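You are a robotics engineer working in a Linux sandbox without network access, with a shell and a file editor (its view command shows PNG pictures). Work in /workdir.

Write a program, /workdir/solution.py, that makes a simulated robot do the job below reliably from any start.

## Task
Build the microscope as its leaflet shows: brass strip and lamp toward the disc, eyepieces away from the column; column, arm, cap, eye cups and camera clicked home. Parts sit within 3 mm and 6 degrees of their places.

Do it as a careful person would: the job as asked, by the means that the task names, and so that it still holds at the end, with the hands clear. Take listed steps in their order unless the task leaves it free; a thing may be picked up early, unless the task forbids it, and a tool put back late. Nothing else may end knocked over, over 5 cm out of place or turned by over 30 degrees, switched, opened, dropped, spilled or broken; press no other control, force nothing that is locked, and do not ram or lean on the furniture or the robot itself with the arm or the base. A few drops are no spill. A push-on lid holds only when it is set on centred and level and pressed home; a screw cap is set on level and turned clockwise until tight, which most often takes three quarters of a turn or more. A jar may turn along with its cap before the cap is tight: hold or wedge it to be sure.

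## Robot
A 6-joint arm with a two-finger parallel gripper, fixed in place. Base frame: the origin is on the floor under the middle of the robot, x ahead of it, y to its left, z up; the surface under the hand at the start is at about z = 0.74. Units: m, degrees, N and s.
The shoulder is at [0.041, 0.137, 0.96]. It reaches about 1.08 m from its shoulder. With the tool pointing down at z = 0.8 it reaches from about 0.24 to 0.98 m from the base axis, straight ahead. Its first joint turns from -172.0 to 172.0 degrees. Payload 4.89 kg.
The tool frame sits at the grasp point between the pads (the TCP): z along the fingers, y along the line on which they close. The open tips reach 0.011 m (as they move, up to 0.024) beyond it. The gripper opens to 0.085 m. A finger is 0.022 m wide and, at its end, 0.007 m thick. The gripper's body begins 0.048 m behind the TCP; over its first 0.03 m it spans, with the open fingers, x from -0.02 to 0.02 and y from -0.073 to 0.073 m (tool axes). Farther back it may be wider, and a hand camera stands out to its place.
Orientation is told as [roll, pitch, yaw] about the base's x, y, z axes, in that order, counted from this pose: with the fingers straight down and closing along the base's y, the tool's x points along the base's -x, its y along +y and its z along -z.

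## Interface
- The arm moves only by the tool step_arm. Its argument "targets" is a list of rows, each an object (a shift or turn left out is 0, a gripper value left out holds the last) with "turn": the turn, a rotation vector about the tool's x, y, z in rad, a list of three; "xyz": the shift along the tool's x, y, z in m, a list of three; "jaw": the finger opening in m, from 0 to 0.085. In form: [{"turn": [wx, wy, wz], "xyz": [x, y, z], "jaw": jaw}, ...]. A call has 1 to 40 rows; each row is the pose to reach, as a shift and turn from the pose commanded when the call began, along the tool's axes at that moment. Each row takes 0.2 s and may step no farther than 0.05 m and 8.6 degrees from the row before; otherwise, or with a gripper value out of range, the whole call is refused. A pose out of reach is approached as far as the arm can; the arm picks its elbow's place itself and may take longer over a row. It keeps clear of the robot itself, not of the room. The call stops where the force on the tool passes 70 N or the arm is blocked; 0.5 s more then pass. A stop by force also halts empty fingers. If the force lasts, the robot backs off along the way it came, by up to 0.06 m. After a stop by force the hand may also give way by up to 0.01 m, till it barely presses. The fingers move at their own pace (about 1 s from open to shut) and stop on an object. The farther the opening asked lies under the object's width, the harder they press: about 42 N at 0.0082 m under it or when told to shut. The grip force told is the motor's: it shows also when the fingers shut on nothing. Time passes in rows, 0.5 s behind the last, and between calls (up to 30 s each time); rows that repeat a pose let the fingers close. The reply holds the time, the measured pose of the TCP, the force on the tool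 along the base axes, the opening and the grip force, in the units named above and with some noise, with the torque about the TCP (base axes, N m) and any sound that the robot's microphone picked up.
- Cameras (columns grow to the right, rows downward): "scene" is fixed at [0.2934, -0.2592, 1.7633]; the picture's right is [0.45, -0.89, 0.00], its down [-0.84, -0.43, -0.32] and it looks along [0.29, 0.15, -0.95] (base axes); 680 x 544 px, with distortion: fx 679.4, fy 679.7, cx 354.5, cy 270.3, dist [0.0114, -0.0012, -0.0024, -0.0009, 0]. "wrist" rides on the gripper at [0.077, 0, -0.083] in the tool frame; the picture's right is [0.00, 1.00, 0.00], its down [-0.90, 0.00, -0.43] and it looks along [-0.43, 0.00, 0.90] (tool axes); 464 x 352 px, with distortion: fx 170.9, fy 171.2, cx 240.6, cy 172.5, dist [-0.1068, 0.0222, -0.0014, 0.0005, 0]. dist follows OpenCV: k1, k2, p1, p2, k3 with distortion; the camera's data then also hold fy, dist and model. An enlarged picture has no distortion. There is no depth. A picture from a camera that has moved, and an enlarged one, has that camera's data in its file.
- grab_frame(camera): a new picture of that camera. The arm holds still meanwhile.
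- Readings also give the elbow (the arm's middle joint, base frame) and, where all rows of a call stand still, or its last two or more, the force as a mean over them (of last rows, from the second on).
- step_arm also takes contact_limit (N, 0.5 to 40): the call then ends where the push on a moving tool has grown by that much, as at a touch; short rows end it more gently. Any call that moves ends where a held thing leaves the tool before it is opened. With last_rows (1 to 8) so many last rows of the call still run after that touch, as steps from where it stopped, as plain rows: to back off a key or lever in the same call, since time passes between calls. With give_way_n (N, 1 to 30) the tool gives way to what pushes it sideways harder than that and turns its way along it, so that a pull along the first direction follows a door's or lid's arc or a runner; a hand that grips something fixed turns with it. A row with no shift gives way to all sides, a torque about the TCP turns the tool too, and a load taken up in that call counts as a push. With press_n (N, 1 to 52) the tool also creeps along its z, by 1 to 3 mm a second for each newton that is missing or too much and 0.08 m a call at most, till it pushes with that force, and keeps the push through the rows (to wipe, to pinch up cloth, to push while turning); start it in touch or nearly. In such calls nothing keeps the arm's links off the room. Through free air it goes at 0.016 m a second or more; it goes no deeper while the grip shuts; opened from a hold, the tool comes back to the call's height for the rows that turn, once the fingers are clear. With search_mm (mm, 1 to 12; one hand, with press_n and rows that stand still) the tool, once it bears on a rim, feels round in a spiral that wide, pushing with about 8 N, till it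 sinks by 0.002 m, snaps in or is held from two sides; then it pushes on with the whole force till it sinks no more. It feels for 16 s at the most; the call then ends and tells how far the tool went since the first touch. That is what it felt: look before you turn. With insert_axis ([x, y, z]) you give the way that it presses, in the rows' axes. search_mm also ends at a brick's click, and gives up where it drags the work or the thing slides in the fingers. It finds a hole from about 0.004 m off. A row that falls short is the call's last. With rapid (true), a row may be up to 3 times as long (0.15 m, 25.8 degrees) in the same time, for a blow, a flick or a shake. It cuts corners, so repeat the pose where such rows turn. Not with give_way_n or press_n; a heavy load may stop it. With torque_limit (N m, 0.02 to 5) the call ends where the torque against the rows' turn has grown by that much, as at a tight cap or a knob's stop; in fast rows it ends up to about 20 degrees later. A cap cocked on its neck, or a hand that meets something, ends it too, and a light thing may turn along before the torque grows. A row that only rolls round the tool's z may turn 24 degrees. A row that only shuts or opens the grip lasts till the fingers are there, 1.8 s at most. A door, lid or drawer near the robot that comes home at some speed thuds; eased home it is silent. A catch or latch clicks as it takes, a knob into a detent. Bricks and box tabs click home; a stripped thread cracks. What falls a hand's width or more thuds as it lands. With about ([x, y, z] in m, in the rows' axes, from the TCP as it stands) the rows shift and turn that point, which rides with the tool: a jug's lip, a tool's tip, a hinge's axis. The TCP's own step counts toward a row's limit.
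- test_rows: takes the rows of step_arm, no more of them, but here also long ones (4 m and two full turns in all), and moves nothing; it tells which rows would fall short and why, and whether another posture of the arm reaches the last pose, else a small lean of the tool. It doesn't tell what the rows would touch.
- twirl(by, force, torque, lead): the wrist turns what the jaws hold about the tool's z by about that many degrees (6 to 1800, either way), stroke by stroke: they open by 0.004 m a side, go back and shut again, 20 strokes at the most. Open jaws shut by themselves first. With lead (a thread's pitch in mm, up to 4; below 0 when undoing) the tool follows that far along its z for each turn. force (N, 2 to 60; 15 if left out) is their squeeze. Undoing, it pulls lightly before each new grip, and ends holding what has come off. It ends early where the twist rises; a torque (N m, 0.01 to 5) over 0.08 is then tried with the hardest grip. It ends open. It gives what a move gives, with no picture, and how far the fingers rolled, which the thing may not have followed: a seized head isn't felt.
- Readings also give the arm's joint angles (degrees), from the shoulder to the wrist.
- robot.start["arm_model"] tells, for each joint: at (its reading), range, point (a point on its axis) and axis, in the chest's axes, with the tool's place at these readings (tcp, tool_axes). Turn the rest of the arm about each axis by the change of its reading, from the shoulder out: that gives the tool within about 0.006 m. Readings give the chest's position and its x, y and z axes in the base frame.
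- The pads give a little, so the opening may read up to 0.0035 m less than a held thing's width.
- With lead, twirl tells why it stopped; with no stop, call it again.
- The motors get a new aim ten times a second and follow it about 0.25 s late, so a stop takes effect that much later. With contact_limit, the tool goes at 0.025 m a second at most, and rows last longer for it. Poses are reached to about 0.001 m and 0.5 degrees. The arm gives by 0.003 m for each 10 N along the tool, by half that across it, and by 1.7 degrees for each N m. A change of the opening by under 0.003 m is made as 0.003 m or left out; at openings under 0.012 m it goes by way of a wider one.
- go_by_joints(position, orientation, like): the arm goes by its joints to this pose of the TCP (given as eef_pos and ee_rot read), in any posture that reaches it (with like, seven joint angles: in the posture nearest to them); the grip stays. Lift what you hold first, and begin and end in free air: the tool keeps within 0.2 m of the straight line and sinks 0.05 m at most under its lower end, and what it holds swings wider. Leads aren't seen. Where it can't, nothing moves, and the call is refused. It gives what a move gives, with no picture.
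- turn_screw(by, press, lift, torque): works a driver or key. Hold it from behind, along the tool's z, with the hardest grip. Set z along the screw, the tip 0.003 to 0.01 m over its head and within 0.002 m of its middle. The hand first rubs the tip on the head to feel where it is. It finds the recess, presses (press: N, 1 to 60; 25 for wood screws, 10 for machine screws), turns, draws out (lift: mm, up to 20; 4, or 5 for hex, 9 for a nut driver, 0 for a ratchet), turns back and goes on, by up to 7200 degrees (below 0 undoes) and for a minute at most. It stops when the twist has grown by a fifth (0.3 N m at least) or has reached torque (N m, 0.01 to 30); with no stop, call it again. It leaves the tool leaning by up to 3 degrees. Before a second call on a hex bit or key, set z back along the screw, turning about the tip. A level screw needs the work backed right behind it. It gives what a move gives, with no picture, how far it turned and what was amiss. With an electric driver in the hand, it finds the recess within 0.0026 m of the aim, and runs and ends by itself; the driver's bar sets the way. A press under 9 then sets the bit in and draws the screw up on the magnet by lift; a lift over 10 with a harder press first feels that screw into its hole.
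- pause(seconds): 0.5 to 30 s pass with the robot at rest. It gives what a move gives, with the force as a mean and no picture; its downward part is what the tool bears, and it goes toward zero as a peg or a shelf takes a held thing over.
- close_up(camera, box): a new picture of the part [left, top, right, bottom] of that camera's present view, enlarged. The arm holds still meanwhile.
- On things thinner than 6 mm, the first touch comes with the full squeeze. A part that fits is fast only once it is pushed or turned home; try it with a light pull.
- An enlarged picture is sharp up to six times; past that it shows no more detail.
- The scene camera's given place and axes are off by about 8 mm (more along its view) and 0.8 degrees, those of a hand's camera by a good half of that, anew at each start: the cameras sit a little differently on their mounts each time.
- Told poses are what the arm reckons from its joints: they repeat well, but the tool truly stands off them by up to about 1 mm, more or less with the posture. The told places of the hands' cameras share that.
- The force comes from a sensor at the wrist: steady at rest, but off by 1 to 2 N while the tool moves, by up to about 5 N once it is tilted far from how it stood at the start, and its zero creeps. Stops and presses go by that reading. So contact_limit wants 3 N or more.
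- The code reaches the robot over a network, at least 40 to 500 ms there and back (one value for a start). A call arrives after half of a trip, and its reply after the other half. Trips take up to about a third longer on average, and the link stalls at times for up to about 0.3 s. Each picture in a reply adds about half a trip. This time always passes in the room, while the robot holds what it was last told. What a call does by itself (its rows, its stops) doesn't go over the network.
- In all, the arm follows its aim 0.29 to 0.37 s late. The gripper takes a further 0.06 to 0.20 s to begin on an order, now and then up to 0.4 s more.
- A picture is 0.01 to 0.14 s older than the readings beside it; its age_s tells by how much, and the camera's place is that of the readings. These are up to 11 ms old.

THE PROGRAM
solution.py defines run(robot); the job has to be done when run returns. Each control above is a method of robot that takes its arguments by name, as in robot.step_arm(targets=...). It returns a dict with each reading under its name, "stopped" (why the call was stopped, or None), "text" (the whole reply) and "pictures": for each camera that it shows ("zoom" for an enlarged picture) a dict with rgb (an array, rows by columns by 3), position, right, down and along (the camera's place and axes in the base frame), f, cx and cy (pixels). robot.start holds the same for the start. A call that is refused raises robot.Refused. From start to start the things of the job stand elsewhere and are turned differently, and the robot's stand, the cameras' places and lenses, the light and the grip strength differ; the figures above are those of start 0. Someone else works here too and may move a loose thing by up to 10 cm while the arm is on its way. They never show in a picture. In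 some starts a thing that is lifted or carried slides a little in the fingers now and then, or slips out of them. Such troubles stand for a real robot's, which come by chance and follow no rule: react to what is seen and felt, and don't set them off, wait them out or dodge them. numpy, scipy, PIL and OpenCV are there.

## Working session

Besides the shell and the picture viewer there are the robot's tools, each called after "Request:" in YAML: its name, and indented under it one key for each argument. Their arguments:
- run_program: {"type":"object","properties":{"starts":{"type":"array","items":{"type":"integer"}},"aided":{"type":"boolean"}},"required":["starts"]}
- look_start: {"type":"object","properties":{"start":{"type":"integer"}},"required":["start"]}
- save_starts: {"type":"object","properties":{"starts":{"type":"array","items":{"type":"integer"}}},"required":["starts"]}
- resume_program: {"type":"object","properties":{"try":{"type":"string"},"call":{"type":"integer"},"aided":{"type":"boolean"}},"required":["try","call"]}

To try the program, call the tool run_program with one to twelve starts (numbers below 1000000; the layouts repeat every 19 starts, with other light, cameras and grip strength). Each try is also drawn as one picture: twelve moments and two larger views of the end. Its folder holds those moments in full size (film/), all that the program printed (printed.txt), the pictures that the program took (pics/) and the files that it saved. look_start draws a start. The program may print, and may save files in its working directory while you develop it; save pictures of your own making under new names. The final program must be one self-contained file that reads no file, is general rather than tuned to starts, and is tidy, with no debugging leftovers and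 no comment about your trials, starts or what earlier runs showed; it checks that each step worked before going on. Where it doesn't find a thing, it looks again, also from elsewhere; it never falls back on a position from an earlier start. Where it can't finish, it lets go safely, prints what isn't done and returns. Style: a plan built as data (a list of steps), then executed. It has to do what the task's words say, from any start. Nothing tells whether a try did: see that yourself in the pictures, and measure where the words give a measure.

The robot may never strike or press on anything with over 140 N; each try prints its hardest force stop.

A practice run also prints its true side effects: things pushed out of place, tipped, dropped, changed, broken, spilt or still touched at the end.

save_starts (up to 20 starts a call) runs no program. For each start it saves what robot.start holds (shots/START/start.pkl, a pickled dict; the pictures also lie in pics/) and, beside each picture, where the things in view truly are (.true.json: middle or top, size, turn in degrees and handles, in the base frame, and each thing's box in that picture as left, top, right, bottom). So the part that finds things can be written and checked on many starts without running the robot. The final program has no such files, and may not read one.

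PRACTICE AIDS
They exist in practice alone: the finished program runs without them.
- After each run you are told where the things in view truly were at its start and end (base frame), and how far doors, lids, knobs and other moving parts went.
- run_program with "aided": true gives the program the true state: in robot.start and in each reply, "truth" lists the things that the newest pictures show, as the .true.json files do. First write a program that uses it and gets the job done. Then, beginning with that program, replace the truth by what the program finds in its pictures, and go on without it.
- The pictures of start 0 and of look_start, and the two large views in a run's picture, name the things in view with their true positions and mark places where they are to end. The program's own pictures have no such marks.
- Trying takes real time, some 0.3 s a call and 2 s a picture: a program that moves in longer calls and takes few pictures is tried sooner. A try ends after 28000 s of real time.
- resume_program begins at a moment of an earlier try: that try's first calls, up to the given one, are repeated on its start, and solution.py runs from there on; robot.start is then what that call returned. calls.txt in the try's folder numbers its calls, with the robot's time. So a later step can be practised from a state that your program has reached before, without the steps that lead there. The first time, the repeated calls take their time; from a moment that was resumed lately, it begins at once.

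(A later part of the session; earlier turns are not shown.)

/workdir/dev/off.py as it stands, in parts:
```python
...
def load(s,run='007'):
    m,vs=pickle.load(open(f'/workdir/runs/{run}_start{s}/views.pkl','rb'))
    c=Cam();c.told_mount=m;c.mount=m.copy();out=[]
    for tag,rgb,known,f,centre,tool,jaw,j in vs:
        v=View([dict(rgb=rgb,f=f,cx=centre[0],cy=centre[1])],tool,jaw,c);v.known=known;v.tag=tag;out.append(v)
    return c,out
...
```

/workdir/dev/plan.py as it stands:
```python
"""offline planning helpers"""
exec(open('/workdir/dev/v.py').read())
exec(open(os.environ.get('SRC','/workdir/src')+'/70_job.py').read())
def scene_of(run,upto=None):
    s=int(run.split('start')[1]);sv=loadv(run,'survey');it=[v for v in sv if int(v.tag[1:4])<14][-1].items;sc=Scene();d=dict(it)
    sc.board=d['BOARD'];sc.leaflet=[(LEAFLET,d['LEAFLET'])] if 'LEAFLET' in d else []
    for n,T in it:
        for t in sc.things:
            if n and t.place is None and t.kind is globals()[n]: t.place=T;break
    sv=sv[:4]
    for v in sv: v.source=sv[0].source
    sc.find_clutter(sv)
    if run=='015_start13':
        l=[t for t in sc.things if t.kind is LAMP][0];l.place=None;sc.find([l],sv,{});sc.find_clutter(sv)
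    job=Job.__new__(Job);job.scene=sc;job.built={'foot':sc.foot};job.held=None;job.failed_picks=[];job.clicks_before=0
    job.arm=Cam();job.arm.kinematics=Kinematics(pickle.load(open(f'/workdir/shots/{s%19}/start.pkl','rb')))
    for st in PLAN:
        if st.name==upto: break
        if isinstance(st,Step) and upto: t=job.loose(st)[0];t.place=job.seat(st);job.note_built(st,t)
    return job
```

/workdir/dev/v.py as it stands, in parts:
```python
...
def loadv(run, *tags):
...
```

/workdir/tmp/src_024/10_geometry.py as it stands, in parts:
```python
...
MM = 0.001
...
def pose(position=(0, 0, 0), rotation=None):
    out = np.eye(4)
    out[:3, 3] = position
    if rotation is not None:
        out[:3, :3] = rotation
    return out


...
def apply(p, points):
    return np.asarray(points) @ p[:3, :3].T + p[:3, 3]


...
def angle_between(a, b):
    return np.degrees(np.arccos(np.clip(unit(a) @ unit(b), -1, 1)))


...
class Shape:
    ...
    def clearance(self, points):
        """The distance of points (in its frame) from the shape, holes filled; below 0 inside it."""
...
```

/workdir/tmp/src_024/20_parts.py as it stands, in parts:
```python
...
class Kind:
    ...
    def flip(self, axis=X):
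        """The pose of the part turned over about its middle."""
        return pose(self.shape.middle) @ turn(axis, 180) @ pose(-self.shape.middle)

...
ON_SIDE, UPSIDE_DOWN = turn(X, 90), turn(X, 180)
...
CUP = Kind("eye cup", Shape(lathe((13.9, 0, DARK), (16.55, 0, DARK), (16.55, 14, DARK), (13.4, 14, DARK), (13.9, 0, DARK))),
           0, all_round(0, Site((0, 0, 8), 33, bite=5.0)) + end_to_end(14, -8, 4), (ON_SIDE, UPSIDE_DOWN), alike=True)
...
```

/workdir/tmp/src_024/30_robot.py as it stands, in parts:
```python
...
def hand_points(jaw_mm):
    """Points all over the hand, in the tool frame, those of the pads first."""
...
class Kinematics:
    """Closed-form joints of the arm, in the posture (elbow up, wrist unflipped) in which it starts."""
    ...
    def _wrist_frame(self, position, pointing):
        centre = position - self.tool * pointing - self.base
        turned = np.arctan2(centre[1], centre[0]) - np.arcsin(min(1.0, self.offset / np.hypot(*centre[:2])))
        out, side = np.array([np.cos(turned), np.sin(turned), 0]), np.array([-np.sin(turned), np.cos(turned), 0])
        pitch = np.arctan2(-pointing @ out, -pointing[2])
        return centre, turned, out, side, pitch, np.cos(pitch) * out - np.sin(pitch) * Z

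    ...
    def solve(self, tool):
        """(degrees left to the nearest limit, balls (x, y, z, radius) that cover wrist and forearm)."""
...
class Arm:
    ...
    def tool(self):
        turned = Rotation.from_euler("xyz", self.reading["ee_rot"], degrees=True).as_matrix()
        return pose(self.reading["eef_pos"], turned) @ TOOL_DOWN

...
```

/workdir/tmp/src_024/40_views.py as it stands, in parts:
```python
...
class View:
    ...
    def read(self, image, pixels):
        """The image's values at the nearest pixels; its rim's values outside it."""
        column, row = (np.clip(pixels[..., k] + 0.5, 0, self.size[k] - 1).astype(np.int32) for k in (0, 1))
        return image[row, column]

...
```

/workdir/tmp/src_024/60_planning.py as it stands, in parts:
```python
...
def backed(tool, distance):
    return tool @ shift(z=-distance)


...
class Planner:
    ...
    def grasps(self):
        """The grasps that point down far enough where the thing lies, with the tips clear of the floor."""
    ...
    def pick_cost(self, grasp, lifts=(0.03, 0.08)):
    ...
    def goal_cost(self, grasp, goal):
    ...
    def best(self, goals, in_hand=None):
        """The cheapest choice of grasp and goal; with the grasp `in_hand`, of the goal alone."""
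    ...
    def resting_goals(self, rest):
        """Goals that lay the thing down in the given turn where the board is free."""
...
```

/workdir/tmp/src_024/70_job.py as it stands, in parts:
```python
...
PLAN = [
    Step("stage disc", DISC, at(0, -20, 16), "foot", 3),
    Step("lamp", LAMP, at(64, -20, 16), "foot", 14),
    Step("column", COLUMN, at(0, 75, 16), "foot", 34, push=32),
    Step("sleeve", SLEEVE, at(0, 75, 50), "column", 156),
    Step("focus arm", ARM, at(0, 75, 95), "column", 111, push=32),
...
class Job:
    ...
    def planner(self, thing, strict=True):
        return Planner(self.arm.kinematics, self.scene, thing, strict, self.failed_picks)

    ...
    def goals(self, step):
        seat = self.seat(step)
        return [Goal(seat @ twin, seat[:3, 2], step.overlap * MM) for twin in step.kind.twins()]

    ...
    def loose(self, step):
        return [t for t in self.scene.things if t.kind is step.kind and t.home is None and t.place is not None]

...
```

```bash
cd /workdir && awk '/STEP left eye cup/,0' runs/024_start0/log.txt | grep -v -E "find |refit|travel top" | cut -c1-230 | head -120
```

```text
[ 725.9] STEP left eye cup 213
[ 725.9]   plan 0.54 direct True started False grasp [ 0.    0.   25.93] [-0.  0. -1.] 0.033 pick [ 0.  0. -1.] put [ 0.5  -0.   -0.87 -0.75  0.51 -0.43]
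[ 737.9]   shut width 31.7 of 33.0 force 37.6 [ 0.2 -0.1 -0.6] miss [-0.24 -0.29 0.02][-0.24 -0.1 -0.25]
[ 743.8] DROP eye cup 5 17 [ 561.32 -436.02  974.92]
[ 745.5]       >> heard: thud [ 0.7 -0.6 -0.7]
[ 747.0] MISHAP the eye cup slipped out of the fingers
[ 759.6]   plan 0.54 direct True started False grasp [ 0.    0.   25.93] [ 0. -0. -1.] 0.033 pick [-0.  0. -1.] put [ 0.5  -0.   -0.87 -0.61  0.71 -0.35]
[ 778.6]   shut width 31.7 of 33.0 force 38.2 [ 0.5 -0.2  0. ] miss [-0.45 -0.16 0.66][-0.07 -0.26 -0.15]
[ 786.2] DROP eye cup 12 17 [ 557.18 -215.05 1010.89]
[ 788.0]       >> heard: thud [ 0.9 -0.2 -0.7]
[ 789.5] MISHAP the eye cup slipped out of the fingers
[ 801.7]   plan 0.54 direct True started False grasp [-0.    0.   25.93] [-0.  0. -1.] 0.033 pick [ 0.  0. -1.] put [ 0.5  -0.   -0.87 -0.61  0.71 -0.35]
[ 820.4]   shut width 32.8 of 33.0 force 42.1 [ 1.  -0.4 -0.6] miss [-0.21 0.5  0.19][-0.11 0.17 0.09]
[ 835.1]   over: left 11.7 of 4 [ 0.93 -0.08 11.66][-0.22 0.01 0.09] F [ 0.27 -0.07 -1.32] w 32.8
[ 837.7]   caught: left 1.5 of 4 [-0.42 0.19 1.49][ 0.16 0.09 -0.2 ] F [-0.2  -0.15 -0.26] w 32.8
[ 838.9]   bottom: left 1.5 of 4 [-0.37 0.39 1.49][ 0.16 0.09 -0.2 ] F [ 0.15 -0.14 -0.68] w 32.8
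[ 841.2]       >> heard: snap [-13.3   3.8  21.3]
[ 841.2]   press: left 0.2 of 4 [ 0.79 -0.01 0.2 ][-0.04 -0.11 -0.11] F [ 0.11  3.82 25.11] w 32.8
[ 842.8]   checked: left 0.3 of 4 [0.62 0.03 0.3 ][-0.04 -0.11 -0.11] F [ 2.18 -0.48  4.26] w 32.8
[ 846.6]   misfit [0.82 0.56 0.43 0.05 0.  ] in foot frame [-1.47 0.99 0.48][ 0.04 -0.34 0.24]
[ 846.6] STEP right eye cup 238
[ 846.6]   plan 1.16 direct True started False grasp [ 3.28 -3.28 27.02] [-0.18  0.18 -0.97] 0.033 pick [-0.18  0.18 -0.97] put [ 0.27  0.07 -0.96 -0.94  0.26 -0.24]
[ 859.4]   shut width 32.8 of 33.0 force 41.9 [ 0.7 -0.4 -0.9] miss [-0.18 0.08 -0.21][-0.2 -0.4 -0.06]
[ 874.2]   over: left 12.0 of 4 [ 0.33 -0.6 11.96][-0.05 0.22 0.36] F [ 0.06 -0.49 -1.09] w 32.8
[ 876.8]   caught: left 0.2 of 4 [-0.54 -0.07 0.19][ 0.27 -0.06 -0.26] F [ 0.85  0.32 -0.79] w 32.8
[ 878.1]   bottom: left 0.1 of 4 [-0.37 -0.28 0.04][ 0.27 -0.06 -0.26] F [ 0.87 -0.26 -0.86] w 32.8
[ 880.5]   press: left -0.4 of 4 [-0.25 -1.38 -0.45][ 0.02 -0.05 0.01] F [-0.46 -1.65 21.12] w 32.8
[ 882.0]   press: left -2.6 of 4 [-0.06 -1.6 -2.57][-0.02 0.12 -0.06] F [-1.53 -3.01 24.85] w 32.8
[ 885.0]   checked: left -2.5 of 4 [-0.16 -0.97 -2.45][-0.11 -0.11 -0.26] F [ 2.34 -4.11  4.23] w 32.8
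[ 887.2] MISHAP the eye cup did not go home
[ 896.6]   over: left 11.8 of 4 [-0.14 -0.17 11.74][0.26 0.17 0.16] F [ 0.15 -0.2  -1.4 ] w 32.8
[ 899.4]   caught: left -0.7 of 4 [-0.01 -0.43 -0.64][-0.29 -0.26 0.28] F [-0.04 -0.44 -0.68] w 32.8
[ 900.7]   bottom: left -0.7 of 4 [ 0.09 -0.26 -0.64][-0.29 -0.26 0.28] F [ 0.35 -0.43 -1.11] w 32.8
[ 903.0]   press: left -1.7 of 4 [ 0.64 -1.61 -1.65][-0.26 -0.3  0.17] F [-1.47 -1.19 20.6 ] w 33.3
[ 904.6]   press: left -3.1 of 4 [ 0.7 -1.98 -3.06][-0.33 -0.23 0.2 ] F [-1.03 -1.68 25.67] w 33.3
[ 907.6]   checked: left -0.0 of 4 [ 0.5 -0.73 0.04][-0.49 -0.25 0.04] F [ 0.99 -3.45  2.44] w 33.3
[ 909.5] MISHAP the eye cup did not go home
[ 935.1]   plan 0.53 direct True started False grasp [ 0.   -0.   25.93] [-0. -0. -1.] 0.033 pick [-0.  0. -1.] put [ 0.5  -0.   -0.87 -0.61  0.71 -0.35]
[ 953.9]   shut width 32.8 of 33.0 force 41.8 [ 1.5 -0.1 -0.8] miss [-0.42 0.36 -0.09][ 0.29 0.01 -0.04]
[ 968.5]   over: left 12.3 of 4 [-0.09 -0.72 12.34][ 0.39 0.19 -0.02] F [-0.06  0.32 -1.22] w 32.8
[ 971.1]   caught: left 0.6 of 4 [0.34 0.15 0.55][ 0.18 -0.13 0.14] F [ 0.33 -0.15 -1.04] w 32.8
[ 972.4]   bottom: left 0.5 of 4 [0.24 0.22 0.47][ 0.18 -0.13 0.14] F [ 0.37 -0.13 -0.96] w 32.8
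[ 974.7]   press: left -0.9 of 4 [ 2.63 -0.12 -0.86][-0.3 -0.73 0.24] F [ 1.47 -0.84 21.45] w 32.8
[ 976.2]   press: left -3.3 of 4 [ 2.74 -0.16 -3.33][-0.33 -0.82 0.28] F [ 2.   -1.12 25.19] w 32.8
[ 979.3]   checked: left -0.0 of 4 [ 1.48 0.35 -0. ][-0.23 -0.41 -0. ] F [1.72 1.93 2.86] w 32.8
[ 981.2] MISHAP the eye cup did not go home
[ 989.5]   over: left 12.5 of 4 [-0.31 -0.36 12.52][-0.03 -0.04 -0.29] F [ 0.57  0.57 -1.84] w 32.8
[ 992.3]   caught: left -0.0 of 4 [ 0.34 -0.05 -0.02][0.18 0.08 0.14] F [ 0.56 -0.13 -1.28] w 32.8
[ 993.6]   bottom: left -0.2 of 4 [ 0.32 0.05 -0.16][0.18 0.08 0.14] F [ 0.88  0.06 -1.03] w 32.8
[ 996.0]   press: left -1.0 of 4 [ 1.73 -0.16 -1.03][ 0.49 -0.59 0.4 ] F [ 1.79 -1.11 21.48] w 32.8
[ 997.5]   press: left -3.5 of 4 [ 2.06 0.05 -3.56][ 0.31 -0.82 0.52] F [ 2.78 -1.36 23.95] w 32.8
[1000.5]   checked: left -0.0 of 4 [ 0.92 0.19 -0. ][ 0.16 -0.29 0.31] F [1.97 1.72 3.25] w 32.8
[1002.4] MISHAP the eye cup did not go home
[1027.8]    foot [0.48 0.48 0.4  0.4  0.21 0.2  0.19 0.19]
[1027.8]   plan 0.53 direct True started False grasp [-0.    0.   25.93] [-0. -0. -1.] 0.033 pick [-0.  0. -1.] put [ 0.5  -0.   -0.87 -0.61  0.71 -0.35]
[1053.7]   shut width 32.5 of 33.0 force 40.4 [ 0.5 -0.7 -0.6] miss [ 0.56 0.01 -0.52][-0.14 -0.08 0.26]
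[1068.9]   over: left 11.6 of 4 [ 0.45 -0.2 11.64][0.36 0.05 0.19] F [ 0.5  -0.05 -1.45] w 32.5
[1071.7]   caught: left 0.7 of 4 [-0.36 0.31 0.68][-0.25 0.02 -0.11] F [ 0.04  0.18 -1.13] w 32.5
[1073.0]   bottom: left 0.5 of 4 [-0.48 0.48 0.55][-0.25 0.02 -0.11] F [ 0.21 -0.06 -1.22] w 32.5
[1075.3]   press: left -1.3 of 4 [ 1.97 -0.01 -1.29][-0. -0.5 0.2] F [ 2.75 -0.45 21.22] w 32.5
[1076.8]   press: left -2.6 of 4 [ 2.35 0.52 -2.58][-0.06 -0.56 0.32] F [ 2.79 -1.43 25.65] w 32.0
[1079.8]   checked: left -2.0 of 4 [ 0.44 0.43 -2. ][-0.14 -0.26 -0. ] F [2.35 1.37 2.75] w 32.0
[1082.0] MISHAP the eye cup did not go home
[1090.3]   over: left 12.4 of 4 [ 0.3  0.32 12.43][-0.05 0.38 -0.05] F [ 0.65 -0.19 -1.45] w 32.0
[1094.1]   bottom: left -0.9 of 4 [ 0.15 0.24 -0.87][-0.12 -0.05 0.22] F [ 0.95 -0.17 -0.66] w 32.0
[1096.4]   press: left -1.7 of 4 [ 1.39 0.78 -1.71][ 0.34 -0.54 0.35] F [ 1.55 -0.81 19.9 ] w 32.0
[1098.0]   press: left -2.6 of 4 [ 2.09 0.64 -2.63][ 0.34 -0.73 0.43] F [ 2.89 -1.34 27.88] w 32.0
[1101.0]   checked: left -2.2 of 4 [ 0.89 0.41 -2.16][ 0.04 -0.36 0.26] F [2.1  1.27 2.32] w 32.0
[1103.1] MISHAP the eye cup did not go home
[1129.8]   plan 3.33 direct False started False grasp [  0.    -0.   -11.02] [0. 0. 1.] 0.033 pick [ 0.  0. -1.] put None
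[1149.8]   shut width 32.8 of 33.0 force 42.0 [ 0.8 -0.6 -0.6] miss [-0.22 -0.61 -0.13][-0.19 -0.24 0.09]
[1164.3]   plan 3.28 direct False started False grasp [ -0.    0.  -10.8] [0. 0. 1.] 0.033 pick [-0. -0. -1.] put None
[1177.0]   shut width 32.8 of 33.0 force 41.6 [ 1.1 -0.3 -0.9] miss [-0.63 0.07 0.16][-0.23 -0.21 -0.12]
[1191.0]   plan 3.30 direct False started False grasp [ -0.     0.   -10.82] [0. 0. 1.] 0.033 pick [-0. -0. -1.] put None
[1208.5]   shut width 31.7 of 33.0 force 41.7 [ 0.3 -0.3 -0.4] miss [ 0.46 -0.73 -0.19][ 0.21 -0.03 -0.03]
[1222.2]   plan 3.31 direct False started False grasp [  0.    -0.01 -10.73] [0. 0. 1.] 0.033 pick [ 0.    0.01 -1.  ] put None
[1239.6]   shut width 32.8 of 33.0 force 41.8 [ 1.3 -0.8 -0.3] miss [ 0.14 -0.62 0.16][ 0.04 -0.35 0.33]
[1254.1] MISHAP no grasp on the eye cup suits its seat
[1265.8]   plan 3.33 direct False started False grasp [  0.     0.   -11.01] [0. 0. 1.] 0.033 pick [ 0. -0. -1.] put None
[1286.0]   shut width 32.8 of 33.0 force 42.1 [ 1.1 -0.4 -0.6] miss [ 0.47 -0.36 -0.29][-0.11 -0.34 -0.26]
[1300.3]   plan 3.30 direct False started False grasp [  0.01   0.   -10.91] [0. 0. 1.] 0.033 pick [ 0.01 -0.   -1.  ] put None
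[1315.1]   shut width 32.8 of 33.0 force 41.4 [ 0.6 -0.6 -0.3] miss [ 0.38 -0.11 -0.05][-0.28 0.07 0.24]
[1329.4]   plan 3.34 direct False started False grasp [ -0.     0.   -10.94] [0. 0. 1.] 0.033 pick [-0. -0. -1.] put None
[1344.5]   shut width 32.8 of 33.0 force 42.4 [ 0.8 -0.6 -0.4] miss [ 0.32 -0.41 -0. ][-0.32 -0.13 -0.14]
[1358.6]   plan 3.28 direct False started False grasp [ -0.    -0.   -10.82] [0. 0. 1.] 0.033 pick [-0.  0. -1.] put None
[1372.7]   shut width 32.8 of 33.0 force 41.8 [ 1.2 -0.7 -0.3] miss [0.47 0.36 0.18][-0.12 -0.19 -0.39]
[1386.6] MISHAP no grasp on the eye cup suits its seat
[1399.0]   plan 3.33 direct False started False grasp [ -0.    -0.   -11.03] [0. 0. 1.] 0.033 pick [-0.  0. -1.] put None
[1417.8]   shut width 31.7 of 33.0 force 38.2 [ 0.9 -0.2 -0.4] miss [-0.08 -0.46 -0.23][0.06 0.42 0.1 ]
[1431.9]   plan 3.25 direct False started False grasp [ -0.    -0.   -10.69] [0. 0. 1.] 0.033 pick [-0.01  0.   -1.  ] put None
[1447.6]   shut width 32.8 of 33.0 force 41.5 [ 1.2 -0.3 -0.8] miss [-0.57 -0.32 0.73][-0.21 0.25 -0.24]
[1462.1]   plan 3.27 direct False started False grasp [ -0.    -0.   -10.69] [0. 0. 1.] 0.033 pick [-0.01  0.   -1.  ] put None
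[1475.9]   shut width 32.8 of 33.0 force 42.2 [ 1.  -0.5 -0.5] miss [ 0.62 -0.58 -0.16][-0.28 0.  -0.02]
[1490.6]   plan 3.37 direct False started False grasp [  0.     0.01 -10.94] [0. 0. 1.] 0.033 pick [ 0.   -0.01 -1.  ] put None
[1503.5]   shut width 32.8 of 33.0 force 42.2 [ 1.  -0.5 -0.2] miss [ 0.31 -0.1 -0.06][-0.01 -0.15 0.07]
[1517.8] MISHAP no grasp on the eye cup suits its seat
[1530.9]   plan 3.32 direct False started False grasp [  0.     0.   -10.99] [ 0. -0.  1.] 0.033 pick [ 0. -0. -1.] put None
[1550.1]   shut width 31.7 of 33.0 force 38.2 [ 0.6 -0.1 -0.1] miss [-0.54 -0.13 -0.11][ 0.18 -0.03 -0.27]
[1564.7]   plan 3.33 direct False started False grasp [ -0.    -0.   -10.97] [0. 0. 1.] 0.033 pick [-0.  0. -1.] put None
[1582.8]   shut width 32.8 of 33.0 force 41.5 [ 0.5 -0.7 -0.2] miss [ 0.03 0.05 -0.45][-0.04 -0.17 0.01]
[1597.2]   plan 3.34 direct False started False grasp [  0.    -0.   -10.94] [0. 0. 1.] 0.033 pick [ 0.  0. -1.] put None
[1615.2]   shut width 32.8 of 33.0 force 41.9 [ 0.6  0.  -0.8] miss [-0.48 -0.92 -0.1 ][-0.03 -0.11 0.1 ]
[1629.5]   plan 3.33 direct False started False grasp [  0.    -0.   -10.94] [0. 0. 1.] 0.033 pick [ 0.  0. -1.] put None
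[1644.8]   shut width 32.8 of 33.0 force 42.2 [ 0.7 -0.1  0. ] miss [-0.39 -0.3 -0.09][-0.21 0.12 -0.4 ]
[1659.9] MISHAP no grasp on the eye cup suits its seat
[1673.0]   plan 3.35 direct False started False grasp [  0.    -0.   -11.02] [0. 0. 1.] 0.033 pick [ 0.  0. -1.] put None
[1694.1]   shut width 32.8 of 33.0 force 42.0 [ 0.5 -0.2 -0.5] miss [ 0.06 -1.18 -0.22][ 0.08 -0.09 0.19]
[1708.5]   plan 3.32 direct False started False grasp [ -0.    -0.   -10.92] [0. 0. 1.] 0.033 pick [-0.  0. -1.] put None
[1723.4]   shut width 32.8 of 33.0 force 41.9 [ 1.  -1.1  0.2] miss [ 0.34 0.12 -0.36][-0.15 -0.1  0.25]
[1737.8]   plan 3.32 direct False started False grasp [ -0.     0.   -10.95] [ 0. -0.  1.] 0.033 pick [-0. -0. -1.] put None
[1756.2]   shut width 31.2 of 33.0 force 41.4 [ 0.4 -0.2 -0.4] miss [ 0.64 0.75 -0.14][-0.25 0.18 -0.2 ]
[1770.6]   plan 3.36 direct False started False grasp [ -0.     0.01 -10.95] [0. 0. 1.] 0.033 pick [-0.   -0.01 -1.  ] put None
[1784.2]   shut width 32.8 of 33.0 force 41.8 [ 1.  -0.8 -0.1] miss [-0.16 -0.54 0.57][-0.23 0.09 0.09]
[1798.3] MISHAP no grasp on the eye cup suits its seat
[1811.1]   plan 3.35 direct False started False grasp [ -0.    -0.   -11.09] [0. 0. 1.] 0.033 pick [-0.  0. -1.] put None
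[1829.8]   shut width 32.8 of 33.0 force 41.7 [ 0.3 -1.1  0.2] miss [-0.41 0.1 -0.09][-0.2 -0.35 0.25]
[1844.3]   plan 3.33 direct False started False grasp [ -0.     0.   -10.93] [0. 0. 1.] 0.033 pick [-0. -0. -1.] put None
[1859.1]   shut width 32.8 of 33.0 force 41.4 [ 0.7 -1.  -0.3] miss [0.48 0.13 0.08][ 0.01 0.19 -0.34]
[1874.0]   plan 3.32 direct False started False grasp [ -0.    -0.   -10.87] [0. 0. 1.] 0.033 pick [-0.  0. -1.] put None
[1890.3]   shut width 32.8 of 33.0 force 41.3 [ 0.3 -0.5 -0.3] miss [ 0.73 0.28 -0.6 ][-0.04 -0.  0.05]
```

```bash
cd /workdir && awk '/STEP left eyepiece/,/STEP left eye cup/' runs/024_start11/log.txt | grep -v -E "find [^e]|find eye cup|travel top" | cut -c1-200 | head -70
```

```text
[ 574.1] STEP left eyepiece 134
[ 574.1]   plan 0.68 direct True started False grasp [-0.   -0.   46.19] [-0. -0. -1.] 0.03 pick [ 0.  0. -1.] put [ 0.5  -0.   -0.87 -0.84  0.26 -0.48]
[ 584.0]     refit near 0.84 [ 0.55 0.02 -0.1 ][-0.12 -0.21 -1.15] far 0.84 [ 0.59 0.01 -0.12][-0.18 -0.3 -2.4 ]
[ 588.8]     refit near 0.86 [0.04 0.06 0.14][ 0.01 0.02 -1.23] far 0.86 [0.02 0.06 0.18][ 0.  0.04 -2.33]
[ 591.1]   shut width 30.0 of 30.0 force 30.8 [-1.2  0.1  0.3] miss [-0.68 0.14 0.26][-0.28 0.31 0.07]
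[ 593.8]     refit near 0.86 [-0.26 -0.21 -0.12][ 0.09 -0.14 0.58] far 0.87 [-0.25 -0.22 -0.13][ 0.09 -0.13 1.04]
[ 597.0] DROP eyepiece 6 14 [ 684.1  -245.83 1003.81]
[ 598.9]       >> heard: thud [-1.2 -0.3 -0.1]
[ 600.5] MISHAP the eyepiece slipped out of the fingers
[ 613.1]     refit near 0.76 [0.07 0.06 0.1 ][ 0.  -0.  -0.01] far 0.76 [0.07 0.07 0.1 ][ 0.  -0.  -0.02]
[ 613.1]    find eyepiece expected [-0.04 -0.15] [610.79  -0.53 957.55]
[ 613.1]    find eyepiece expected [0.67 0.39] [ 706.79 -340.78  769.02]
[ 613.1]    find eyepiece standing [0.68 0.33 0.31] [ 683.34 -245.84  769.12]
[ 613.1]   plan 0.68 direct True started False grasp [-0.    0.   46.19] [ 0.  0. -1.] 0.03 pick [ 0. -0. -1.] put [ 0.5  -0.   -0.87 -0.84  0.26 -0.48]
[ 631.2]     refit near 0.85 [ 0.37 -0.17 0.21][-0.11 -0.18 -0.53] far 0.85 [ 0.38 -0.16 0.29][-0.16 -0.36 -1.12]
[ 636.0]     refit near 0.82 [0.14 0.19 0.05][ 0.02 0.02 -0.27] far 0.82 [0.14 0.18 0.05][-0.03 0.03 -0.54]
[ 638.4]   shut width 30.0 of 30.0 force 31.7 [-0.8  0.1  0.8] miss [-0.07 0.2  0.07][0.14 0.05 0.01]
[ 641.0]     refit near 0.86 [-0.09 0.12 0.05][-0.02 -0.11 -0.2 ] far 0.86 [-0.1  0.12 0.07][-0.03 -0.11 -0.1 ]
[ 645.6] DROP eyepiece 10 17 [ 657.66 -203.7  1003.74]
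[ 647.2]       >> heard: thud [-0.1 -0.1  0.9]
[ 648.8] MISHAP the eyepiece slipped out of the fingers
[ 661.9]     refit near 0.79 [-0.06 -0.03 0.09][ 0. -0. -0.] far 0.79 [-0.06 -0.03 0.09][ 0. -0. -0.]
[ 661.9]    find eyepiece expected [0.68 0.33] [ 683.26 -245.98  769.12]
[ 661.9]    find eyepiece expected [-0.04 -0.15] [610.94  -0.32 956.99]
[ 661.9]    find eyepiece standing [0.35 0.31 0.31] [ 889.75 -256.96  760.97]
[ 661.9]    find eyepiece tipped [0.64 0.4  0.34] [ 855.22 -238.61  755.55]
[ 661.9]   plan 0.68 direct True started False grasp [ 0.    0.   46.19] [ 0.  0. -1.] 0.03 pick [ 0.  0. -1.] put [ 0.5  -0.   -0.87 -0.84  0.26 -0.48]
[ 689.3]     refit near 0.85 [ 0.51 0.11 -0.08][-0.14 -0.17 0.33] far 0.85 [ 0.54 0.09 -0.06][-0.23 -0.28 0.07]
[ 694.1]     refit near 0.83 [ 0.11 -0.08 0.08][-0.02 -0.01 0.17] far 0.84 [ 0.05 -0.05 0.13][0.05 0.11 0. ]
[ 696.3]   shut width 29.6 of 30.0 force 31.3 [-1.  -0.6  0.1] miss [-0.3 -0.4  0.17][-0.14 -0.13 -0.33]
[ 698.9]     refit near 0.85 [-0.17 -0.3 -0.04][ 0.07 -0.16 0.61] far 0.86 [-0.17 -0.3 -0.05][ 0.1 -0.17 1.05]
[ 703.8]     refit near 0.85 [-0.02 -0.05 0.14][0.06 0.04 0.14] far 0.85 [-0.07 -0.05 0.23][0.08 0.05 0.87]
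[ 703.8]     refit near 0.81 [-0.18 -0.68 -0.54][0.2 0.03 0.03] far 0.80 [-0.15 -0.56 -0.62][0.27 0.02 0.03]
[ 707.4]     refit near 0.84 [-0.02 0.  0.02][0.02 0.01 0.13] far 0.85 [-0.02 0.  0.01][0.04 0.01 0.57]
[ 707.4]     refit near 0.78 [-0.11 -0.57 -0.41][0.21 0.07 0.02] far 0.78 [-0.09 -0.53 -0.5 ][0.26 0.07 0.02]
[ 710.6]   over: left 28.2 of 20 [-0.15 0.39 28.24][ 0.01 -0.05 -0.18] F [ 0.23 -0.58  0.25] w 29.6
[ 714.9]   slide: left 5.0 of 20 [ 0.34 -0.03 5.04][ 0.01 -0.05 -0.18] F [ 0.08 -0.44  0.93] w 29.6
[ 717.0]   bottom: left -0.7 of 20 [ 0.43 -0.26 -0.7 ][ 0.01 -0.05 -0.18] F [ 0.63 -0.27  1.57] w 29.6
[ 717.0]     refit near 0.78 [ 0.15 0.04 -0.18][-0.03 0.24 -0.1 ] far 0.56 [-6.33 -0.11 -2.41][ 0.02 -26.55  1.01]
[ 717.0]   checked: left -0.5 of 20 [ 0.4 -0.21 -0.53][ 0.15 0.14 -0.08] F [ 0.63 -0.27  1.57] w 29.6
[ 722.2]     refit near 0.83 [ 0.06 -0.08 -0.39][-0.02 -0.08 0.24] far 0.42 [-0.15 4.69 -1.32][ 0.16 -0.07 2.41]
[ 722.2]     refit near 0.83 [ 0.09 -0.05 -0.47][-0.03 -0.14 0.26] far 0.55 [0.27 1.12 9.11][11.67 -2.87 -2.71]
[ 722.2]   misfit [ 0.83  0.1  -0.39  0.08  0.  ] in foot frame [-0.16 0.35 0.37][-0.02 -0.19 0.17]
[ 722.2] STEP right eyepiece 184
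[ 722.2]   plan 5.14 direct True started False grasp [ 0.   15.91 43.43] [-0.   -0.79 -0.62] 0.03 pick [ 0.03  0.61 -0.79] put [-0.35 -0.2  -0.91  0.91  0.16 -0.39]
[ 728.8]       >> out of reach, approached as far as the arm can: row 16 (row 16: joint 3 at its end (1 is at the shoulder); short by 0.025 m and 6.0 degrees) [0.1 1.  0.1]
[ 732.0]     refit near 0.81 [ 0.98 0.02 -0.35][ 0.29 -0.54 -0.85] far 0.81 [ 0.98 0.03 -0.38][ 0.31 -0.39 -0.86]
[ 737.6] MISHAP something is in the way of the eyepiece
[ 739.2]       >> out of reach, approached as far as the arm can: row 3 (row 3: joint 3 at its end (1 is at the shoulder); short by 0.013 m and 0.0 degrees) [ 0.3  0.9 -0.5]
[ 754.2]     refit near 0.76 [ 0.11 -0.01 0.09][ 0. -0. 0.] far 0.76 [ 0.12 -0.01 0.09][ 0. -0. 0.]
[ 754.2]    find eyepiece expected [0.65 0.3 ] [ 855.33 -238.77  755.39]
[ 754.2]   plan 6.94 direct True started False grasp [-0.   15.91 43.43] [-0.   -0.79 -0.62] 0.03 pick [ 0.04  0.6  -0.8 ] put [-0.35 -0.2  -0.91  0.91  0.16 -0.39]
[ 765.4]       >> out of reach, approached as far as the arm can: row 15 (row 15: joint 3 at its end (1 is at the shoulder); short by 0.037 m and 6.0 degrees) [-0.5  0.6  0.3]
[ 769.2]     refit near 0.81 [ 0.86 0.06 -0.15][ 1.06 -0.34 0. ] far 0.81 [ 0.86 0.06 -0.18][ 1.04 -0.51 -0. ]
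[ 775.6] MISHAP something is in the way of the eyepiece
[ 777.1]       >> out of reach, approached as far as the arm can: row 3 (row 3: joint 3 at its end (1 is at the shoulder); short by 0.013 m and 0.0 degrees) [-0.5  1.2  0. ]
[ 792.5]     refit near 0.81 [-0.02 -0.06 0.03][ 0.  -0.  0.03] far 0.81 [-0.02 -0.06 0.03][ 0.  -0.  0.03]
[ 792.5]    find eyepiece expected [0.66 0.29] [ 855.7  -238.73  755.16]
[ 792.5]   plan 9.25 direct True started False grasp [ 0.   15.91 43.43] [ 0.   -0.79 -0.62] 0.03 pick [ 0.04  0.62 -0.79] put [-0.35 -0.2  -0.91  0.91  0.16 -0.39]
[ 803.9]       >> out of reach, approached as far as the arm can: row 14 (row 14: joint 3 at its end (1 is at the shoulder); short by 0.006 m and 1.0 degrees) [0.1 0.7 0.2]
[ 807.7]     refit near 0.79 [ 0.43 -0.06 -0.31][ 0.1  1.57 -0.23] far 0.80 [ 0.43 -0.05 -0.38][ 0.13 2.35 -0.25]
[ 814.2] MISHAP something is in the way of the eyepiece
[ 816.2]       >> out of reach, approached as far as the arm can: row 2 (row 2: joint 3 at its end (1 is at the shoulder); short by 0.013 m and 0.0 degrees) [ 0.2  0.5 -0.9]
[ 831.0]     refit near 0.82 [0.05 0.01 0.04][ 0.  -0.  -0.04] far 0.82 [0.05 0.01 0.04][ 0.  -0.  -0.04]
[ 831.0]    find eyepiece expected [0.66 0.29] [ 855.54 -238.96  755.19]
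[ 831.0]   plan 11.00 direct True started False grasp [ 0.   15.91 43.43] [-0.   -0.79 -0.62] 0.03 pick [ 0.03  0.6  -0.8 ] put [-0.35 -0.2  -0.91  0.91  0.16 -0.39]
[ 842.7]       >> out of reach, approached as far as the arm can: row 15 (row 15: joint 3 at its end (1 is at the shoulder); short by 0.038 m and 6.0 degrees) [-0.5  0.8  0. ]
[ 846.5]     refit near 0.81 [ 0.71 0.38 -0.5 ][ 1.21 0.67 -0.34] far 0.81 [ 0.72 0.38 -0.55][ 1.24 1.11 -0.36]
[ 851.4]     refit near 0.81 [ 0.  -0.01 0.45][ 0.13 -0.05 0.06] far 0.81 [-0.02 -0.02 0.46][-0.09 -2.9  0.09]
[ 853.8]   shut width 30.0 of 30.0 force 31.4 [-0.1  0.   0.1] miss [-0.33 -0.08 0.25][0.09 0.04 0.14]
```

```bash
cd /workdir && grep -E "find eye cup" runs/024_start0/log.txt | sed -n 1,60p | awk -F']' '{t=substr($1,2)+0; if (t>780 && t<1140) print}' | cut -c1-150; cat > tmp/g5.py <<'EOF'
exec(open('/workdir/dev/mc.py').read().split("if __name__")[0])
log=lambda *a:None
job=scene_of('024_start0','right eye cup');sc=job.scene;st=[s for s in PLAN if s.name=='right eye cup'][0];t=job.loose(st)[0]
t.place=pose((0.424,0.062,0.748))@CUP.flip()
p=job.planner(t);goals=job.goals(st);place=t.place
print(len(p.grasps()),sorted({round(angle_between(g.tool[:3,2],Z)) for g in p.grasps()}))
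for stop in p.resting_goals(ON_SIDE)[:12]:
    t.place=place;c=p.best([stop]);t.place=stop.place;c2=p.best(goals)
    print(stop.place[:3,3],c.cost,c2.cost)
EOF
python3 tmp/g5.py; grep -n -B1 -A3 "^ *[0-9]* .*73[5-7]\.[0-9]" runs/024_start11/calls.txt | head -20
```

```text
[ 801.7]    find eye cup expected [0.71] [ 560.87 -436.59  754.93]
[ 801.7]    find eye cup expected [-0.11] [500.8  -96.82 971.73]
[ 801.7]    find eye cup standing [0.67 0.08 0.06] [ 628.97 -300.85  754.97]
[ 935.1]    find eye cup expected [0.12] [506.18  72.54 753.17]
[ 935.1]    find eye cup standing [0.68 0.6  0.07] [509.53  72.51 754.92]
[1027.8]    find eye cup expected [0.17] [506.19  72.16 762.06]
[1027.8]    find eye cup standing [0.67 0.59 0.33] [510.44  72.51 754.92]
[1129.8]    find eye cup expected [0.59] [504.07  72.01 754.91]
120 [0, 15, 30]
[0.5  0.08 0.76] inf 4.183887092768176
[0.5  0.08 0.76] inf 4.25407204694137
[0.5  0.08 0.76] inf 4.659176724674688
[0.5  0.07 0.76] inf 3.8289235117318006
[0.5  0.07 0.76] inf 3.551313903277362
[0.5  0.07 0.76] inf 3.2835003445200504
[0.5  0.07 0.76] inf 3.2100931398527295
[0.51 0.07 0.76] inf 3.1063022216459775
[0.51 0.07 0.76] inf 3.682725385111499
[0.51 0.07 0.76] inf 3.9380538109553775
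[0.51 0.08 0.76] inf 3.9834593707929926
[0.51 0.08 0.76] inf 4.059497122437459
411-411 733.5 s step_arm
412:412 735.8 s step_arm
413:413 737.6 s step_arm
414-414 739.2 s step_arm
415-415 743.6 s step_arm
416-416 743.8 s close_up
```

```bash
cd /workdir && cat >> tmp/g5.py <<'EOF'
t.place=place
for stop in p.resting_goals(ON_SIDE)[:12:2]:
  for g in p.grasps():
    tool=stop.place@g.tool
    if tool[2,2]<-np.cos(np.radians(66)):
        room,balls=p.kinematics.solve(tool);gaps=p.obstacles.clearance(apply(tool,hand_points(33)))/MM
        print(round(angle_between(tool[:3,2],-Z)),round(tool[2,1],2),round(p.pick_cost(g),1),round(p.goal_cost(g,stop),1),round(room),round(gaps[:96].min()),round(gaps[96:].min()),round(p.obstacles.clearance(balls[:,:3],balls[:,3]).min()/MM), g.tool[:3,3]*1000)
EOF
python3 tmp/g5.py | tail -n +14 | head -40
```

```text
60 -0.0 inf 2.0 17 5 12 17 [  0.     8.96 -13.35]
61 -0.26 1.0 inf 13 -1 8 16 [ -2.32   8.66 -13.35]
60 0.0 inf inf 17 5 -5 17 [  0.     8.96 -13.35]
61 0.26 0.9 inf 13 -1 -7 16 [ -2.32   8.66 -13.35]
64 -0.5 0.9 inf 8 -3 2 8 [ -4.48   7.76 -13.35]
64 0.5 0.9 inf 8 -3 -6 8 [ -4.48   7.76 -13.35]
61 -0.26 inf inf 21 -1 -6 11 [  2.32   8.66 -13.35]
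64 -0.5 inf inf 23 -3 -6 -2 [  4.48   7.76 -13.35]
64 0.5 inf inf 23 -3 2 -2 [  4.48   7.76 -13.35]
61 0.26 inf inf 21 -1 8 11 [  2.32   8.66 -13.35]
60 -0.0 inf inf -40 5 12 -14 [  0.     8.96 -13.35]
61 -0.26 1.0 inf -52 -1 8 -27 [ -2.32   8.66 -13.35]
60 0.0 inf inf -40 5 -5 -14 [  0.     8.96 -13.35]
61 0.26 0.9 inf -52 -1 -7 -27 [ -2.32   8.66 -13.35]
64 -0.5 0.9 inf -66 -3 2 -47 [ -4.48   7.76 -13.35]
64 0.5 0.9 inf -66 -3 -6 -47 [ -4.48   7.76 -13.35]
61 -0.26 inf inf -28 -1 -6 -8 [  2.32   8.66 -13.35]
64 -0.5 inf inf -18 -3 -6 -9 [  4.48   7.76 -13.35]
64 0.5 inf inf -18 -3 2 -9 [  4.48   7.76 -13.35]
61 0.26 inf inf -28 -1 8 -8 [  2.32   8.66 -13.35]
60 -0.0 inf inf -35 5 12 30 [  0.     8.96 -13.35]
61 -0.26 1.0 inf -10 -1 8 30 [ -2.32   8.66 -13.35]
60 0.0 inf inf -35 5 -5 30 [  0.     8.96 -13.35]
61 0.26 0.9 inf -10 -1 -7 30 [ -2.32   8.66 -13.35]
64 -0.5 0.9 inf 8 -3 2 30 [ -4.48   7.76 -13.35]
64 0.5 0.9 inf 8 -3 -6 30 [ -4.48   7.76 -13.35]
61 -0.26 inf inf -56 -1 -6 1 [  2.32   8.66 -13.35]
64 -0.5 inf inf -72 -3 -6 -34 [  4.48   7.76 -13.35]
64 0.5 inf inf -72 -3 2 -34 [  4.48   7.76 -13.35]
61 0.26 inf inf -56 -1 8 1 [  2.32   8.66 -13.35]
60 -0.0 inf inf 28 5 -12 -56 [  0.     8.96 -13.35]
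61 -0.26 1.0 inf 32 -1 -15 -60 [ -2.32   8.66 -13.35]
60 0.0 inf inf 28 5 -15 -56 [  0.     8.96 -13.35]
61 0.26 0.9 inf 32 -1 -13 -60 [ -2.32   8.66 -13.35]
64 -0.5 0.9 inf 35 -3 -13 -52 [ -4.48   7.76 -13.35]
64 0.5 0.9 inf 35 -3 -15 -52 [ -4.48   7.76 -13.35]
61 -0.26 inf inf 17 -1 -9 -22 [  2.32   8.66 -13.35]
64 -0.5 inf inf 3 -3 -8 8 [  4.48   7.76 -13.35]
64 0.5 inf inf 18 -3 -2 8 [  4.48   7.76 -13.35]
61 0.26 inf inf 23 -1 -7 -22 [  2.32   8.66 -13.35]
```

```bash
cd /workdir && cat > tmp/g6.py <<'EOF'
exec(open('/workdir/dev/plan.py').read())
st=pickle.load(open('/workdir/shots/11/start.pkl','rb'));print(st['arm_model']['range'])
K=Kinematics(st)
import inspect
def joints(tool):
    self=K;centre, turned, out, side, pitch, link_axis = self._wrist_frame(tool[:3, 3], tool[:3, 2])
    joint = centre - self.wrist * link_axis
    ahead, up = joint @ out, joint[2]
    cosine = (ahead ** 2 + up ** 2 - self.upper ** 2 - self.fore ** 2) / (2 * self.upper * self.fore)
    elbow = np.arccos(np.clip(cosine, -1, 1))
    return round(np.degrees(elbow),1),round(np.hypot(ahead,up),4),round(K.upper+K.fore,4)
for v in loadv('024_start11','sight_eyepiece'):
    print(v.tag,v.tool[:3,3]*1000,v.tool[:3,2],joints(v.tool),K.solve(v.tool)[0], joints(backed(v.tool,-.015)),joints(backed(v.tool,-.06)))
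EOF
python3 tmp/g6.py; grep -h "out of reach" runs/0[12]*/log.txt | sed 's/.*(row [0-9]*: //' | cut -c1-60 | sort | uniq -c | sort -rn | head
```

```text
[[-170.0, 170.0], [-95.0, 112.0], [0.0, 0.0], [2.0, 164.0], [-66.0, 273.0], [-170.0, 170.0], [-175.0, 175.0]]
v099_sight_eyepiece [ 683.  -245.5  853.8] [-0.  0. -1.] (np.float64(91.0), np.float64(0.5731), np.float64(0.8171)) 71.96549638424771 (np.float64(91.7), np.float64(0.5697), np.float64(0.8171)) (np.float64(93.2), np.float64(0.5617), np.float64(0.8171))
v100_sight_eyepiece [ 682.4 -245.5  794.4] [ 0.01 -0.01 -1.  ] (np.float64(93.9), np.float64(0.5582), np.float64(0.8171)) 70.0859436391028 (np.float64(94.2), np.float64(0.5565), np.float64(0.8171)) (np.float64(94.7), np.float64(0.5539), np.float64(0.8171))
v106_sight_eyepiece [ 705.5 -340.8  853.8] [ 0. -0. -1.] (np.float64(78.9), np.float64(0.6315), np.float64(0.8171)) 64.8657142430009 (np.float64(79.5), np.float64(0.6284), np.float64(0.8171)) (np.float64(81.0), np.float64(0.6215), np.float64(0.8171))
v107_sight_eyepiece [ 707.  -340.7  794.3] [ 0. -0. -1.] (np.float64(80.8), np.float64(0.6227), np.float64(0.8171)) 66.77536773654505 (np.float64(81.1), np.float64(0.6211), np.float64(0.8171)) (np.float64(81.7), np.float64(0.6185), np.float64(0.8171))
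v113_sight_eyepiece [ 683.8 -245.3  851.5] [ 0.    0.01 -1.  ] (np.float64(91.2), np.float64(0.5721), np.float64(0.8171)) 71.54297264370214 (np.float64(91.9), np.float64(0.5689), np.float64(0.8171)) (np.float64(93.3), np.float64(0.5613), np.float64(0.8171))
v114_sight_eyepiece [ 683.5 -246.2  794.3] [ 0.01 -0.   -1.  ] (np.float64(93.5), np.float64(0.5602), np.float64(0.8171)) 70.47039487731527 (np.float64(93.9), np.float64(0.5585), np.float64(0.8171)) (np.float64(94.4), np.float64(0.5557), np.float64(0.8171))
v122_sight_eyepiece [ 852.8 -297.2  818.5] [ 0.03  0.61 -0.79] (np.float64(18.8), np.float64(0.8061), np.float64(0.8171)) 4.804319658688197 (np.float64(23.1), np.float64(0.8006), np.float64(0.8171)) (np.float64(32.0), np.float64(0.7854), np.float64(0.8171))
v127_sight_eyepiece [ 850.6 -295.9  818.9] [ 0.04  0.6  -0.8 ] (np.float64(22.6), np.float64(0.8013), np.float64(0.8171)) 8.609016036801645 (np.float64(26.2), np.float64(0.7958), np.float64(0.8171)) (np.float64(34.2), np.float64(0.781), np.float64(0.8171))
v132_sight_eyepiece [ 852.1 -298.3  818.3] [ 0.04  0.61 -0.79] (np.float64(19.2), np.float64(0.8057), np.float64(0.8171)) 5.219336238883475 (np.float64(23.4), np.float64(0.8001), np.float64(0.8171)) (np.float64(32.3), np.float64(0.785), np.float64(0.8171))
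v137_sight_eyepiece [ 851.8 -295.9  818.3] [ 0.03  0.6  -0.8 ] (np.float64(20.7), np.float64(0.8039), np.float64(0.8171)) 6.651924068502755 (np.float64(24.6), np.float64(0.7984), np.float64(0.8171)) (np.float64(33.1), np.float64(0.7833), np.float64(0.8171))
v138_sight_eyepiece [ 854.5 -262.5  772.3] [ 0.03  0.62 -0.79] (np.float64(30.4), np.float64(0.7886), np.float64(0.8171)) 16.388589410828303 (np.float64(32.8), np.float64(0.7839), np.float64(0.8171)) (np.float64(38.5), np.float64(0.7714), np.float64(0.8171))
      3 joint 3 at its end (1 is at the shoulder); short by 0.013 m 
      2 joint 3 at its end (1 is at the shoulder); short by 0.038 m 
      2 joint 3 at its end (1 is at the shoulder); short by 0.016 m 
      1 the arm would meet the robot's body; short by 0.014 m and 7.
      1 joint 3 at its end (1 is at the shoulder); short by 0.037 m 
      1 joint 3 at its end (1 is at the shoulder); short by 0.035 m 
      1 joint 3 at its end (1 is at the shoulder); short by 0.029 m 
      1 joint 3 at its end (1 is at the shoulder); short by 0.025 m 
      1 joint 3 at its end (1 is at the shoulder); short by 0.018 m 
      1 joint 3 at its end (1 is at the shoulder); short by 0.011 m 
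```

```bash
cd /workdir && python3 tmp/m2.py runs/024_start11 2 640 480 122 137 138 139; cat tmp/m2.py | head -20
```

```text
import sys,glob,cv2,numpy as np
# usage: m2.py dir cols w h n1 n2 ...
d=sys.argv[1];cols,w,h=map(int,sys.argv[2:5]);fs=[]
for n in sys.argv[5:]:
    fs+=sorted(glob.glob(f'{d}/v{int(n):03d}_*.png')) if n.isdigit() else sorted(glob.glob(f'{d}/v*{n}*.png'))
M=np.zeros((h*((len(fs)+cols-1)//cols),w*cols,3),np.uint8)
for k,f in enumerate(fs):
    im=cv2.imread(f);s=min(w/im.shape[1],h/im.shape[0],1.0)
    if s<1: im=cv2.resize(im,None,fx=s,fy=s,interpolation=cv2.INTER_AREA)
    im=im[:h,:w].copy();cv2.putText(im,f.split('/')[-1][1:-4],(3,14),0,.5,(255,0,255),1)
    M[h*(k//cols):h*(k//cols)+im.shape[0],w*(k%cols):w*(k%cols)+im.shape[1]]=im
cv2.imwrite('/workdir/tmp/a.png',M)
```

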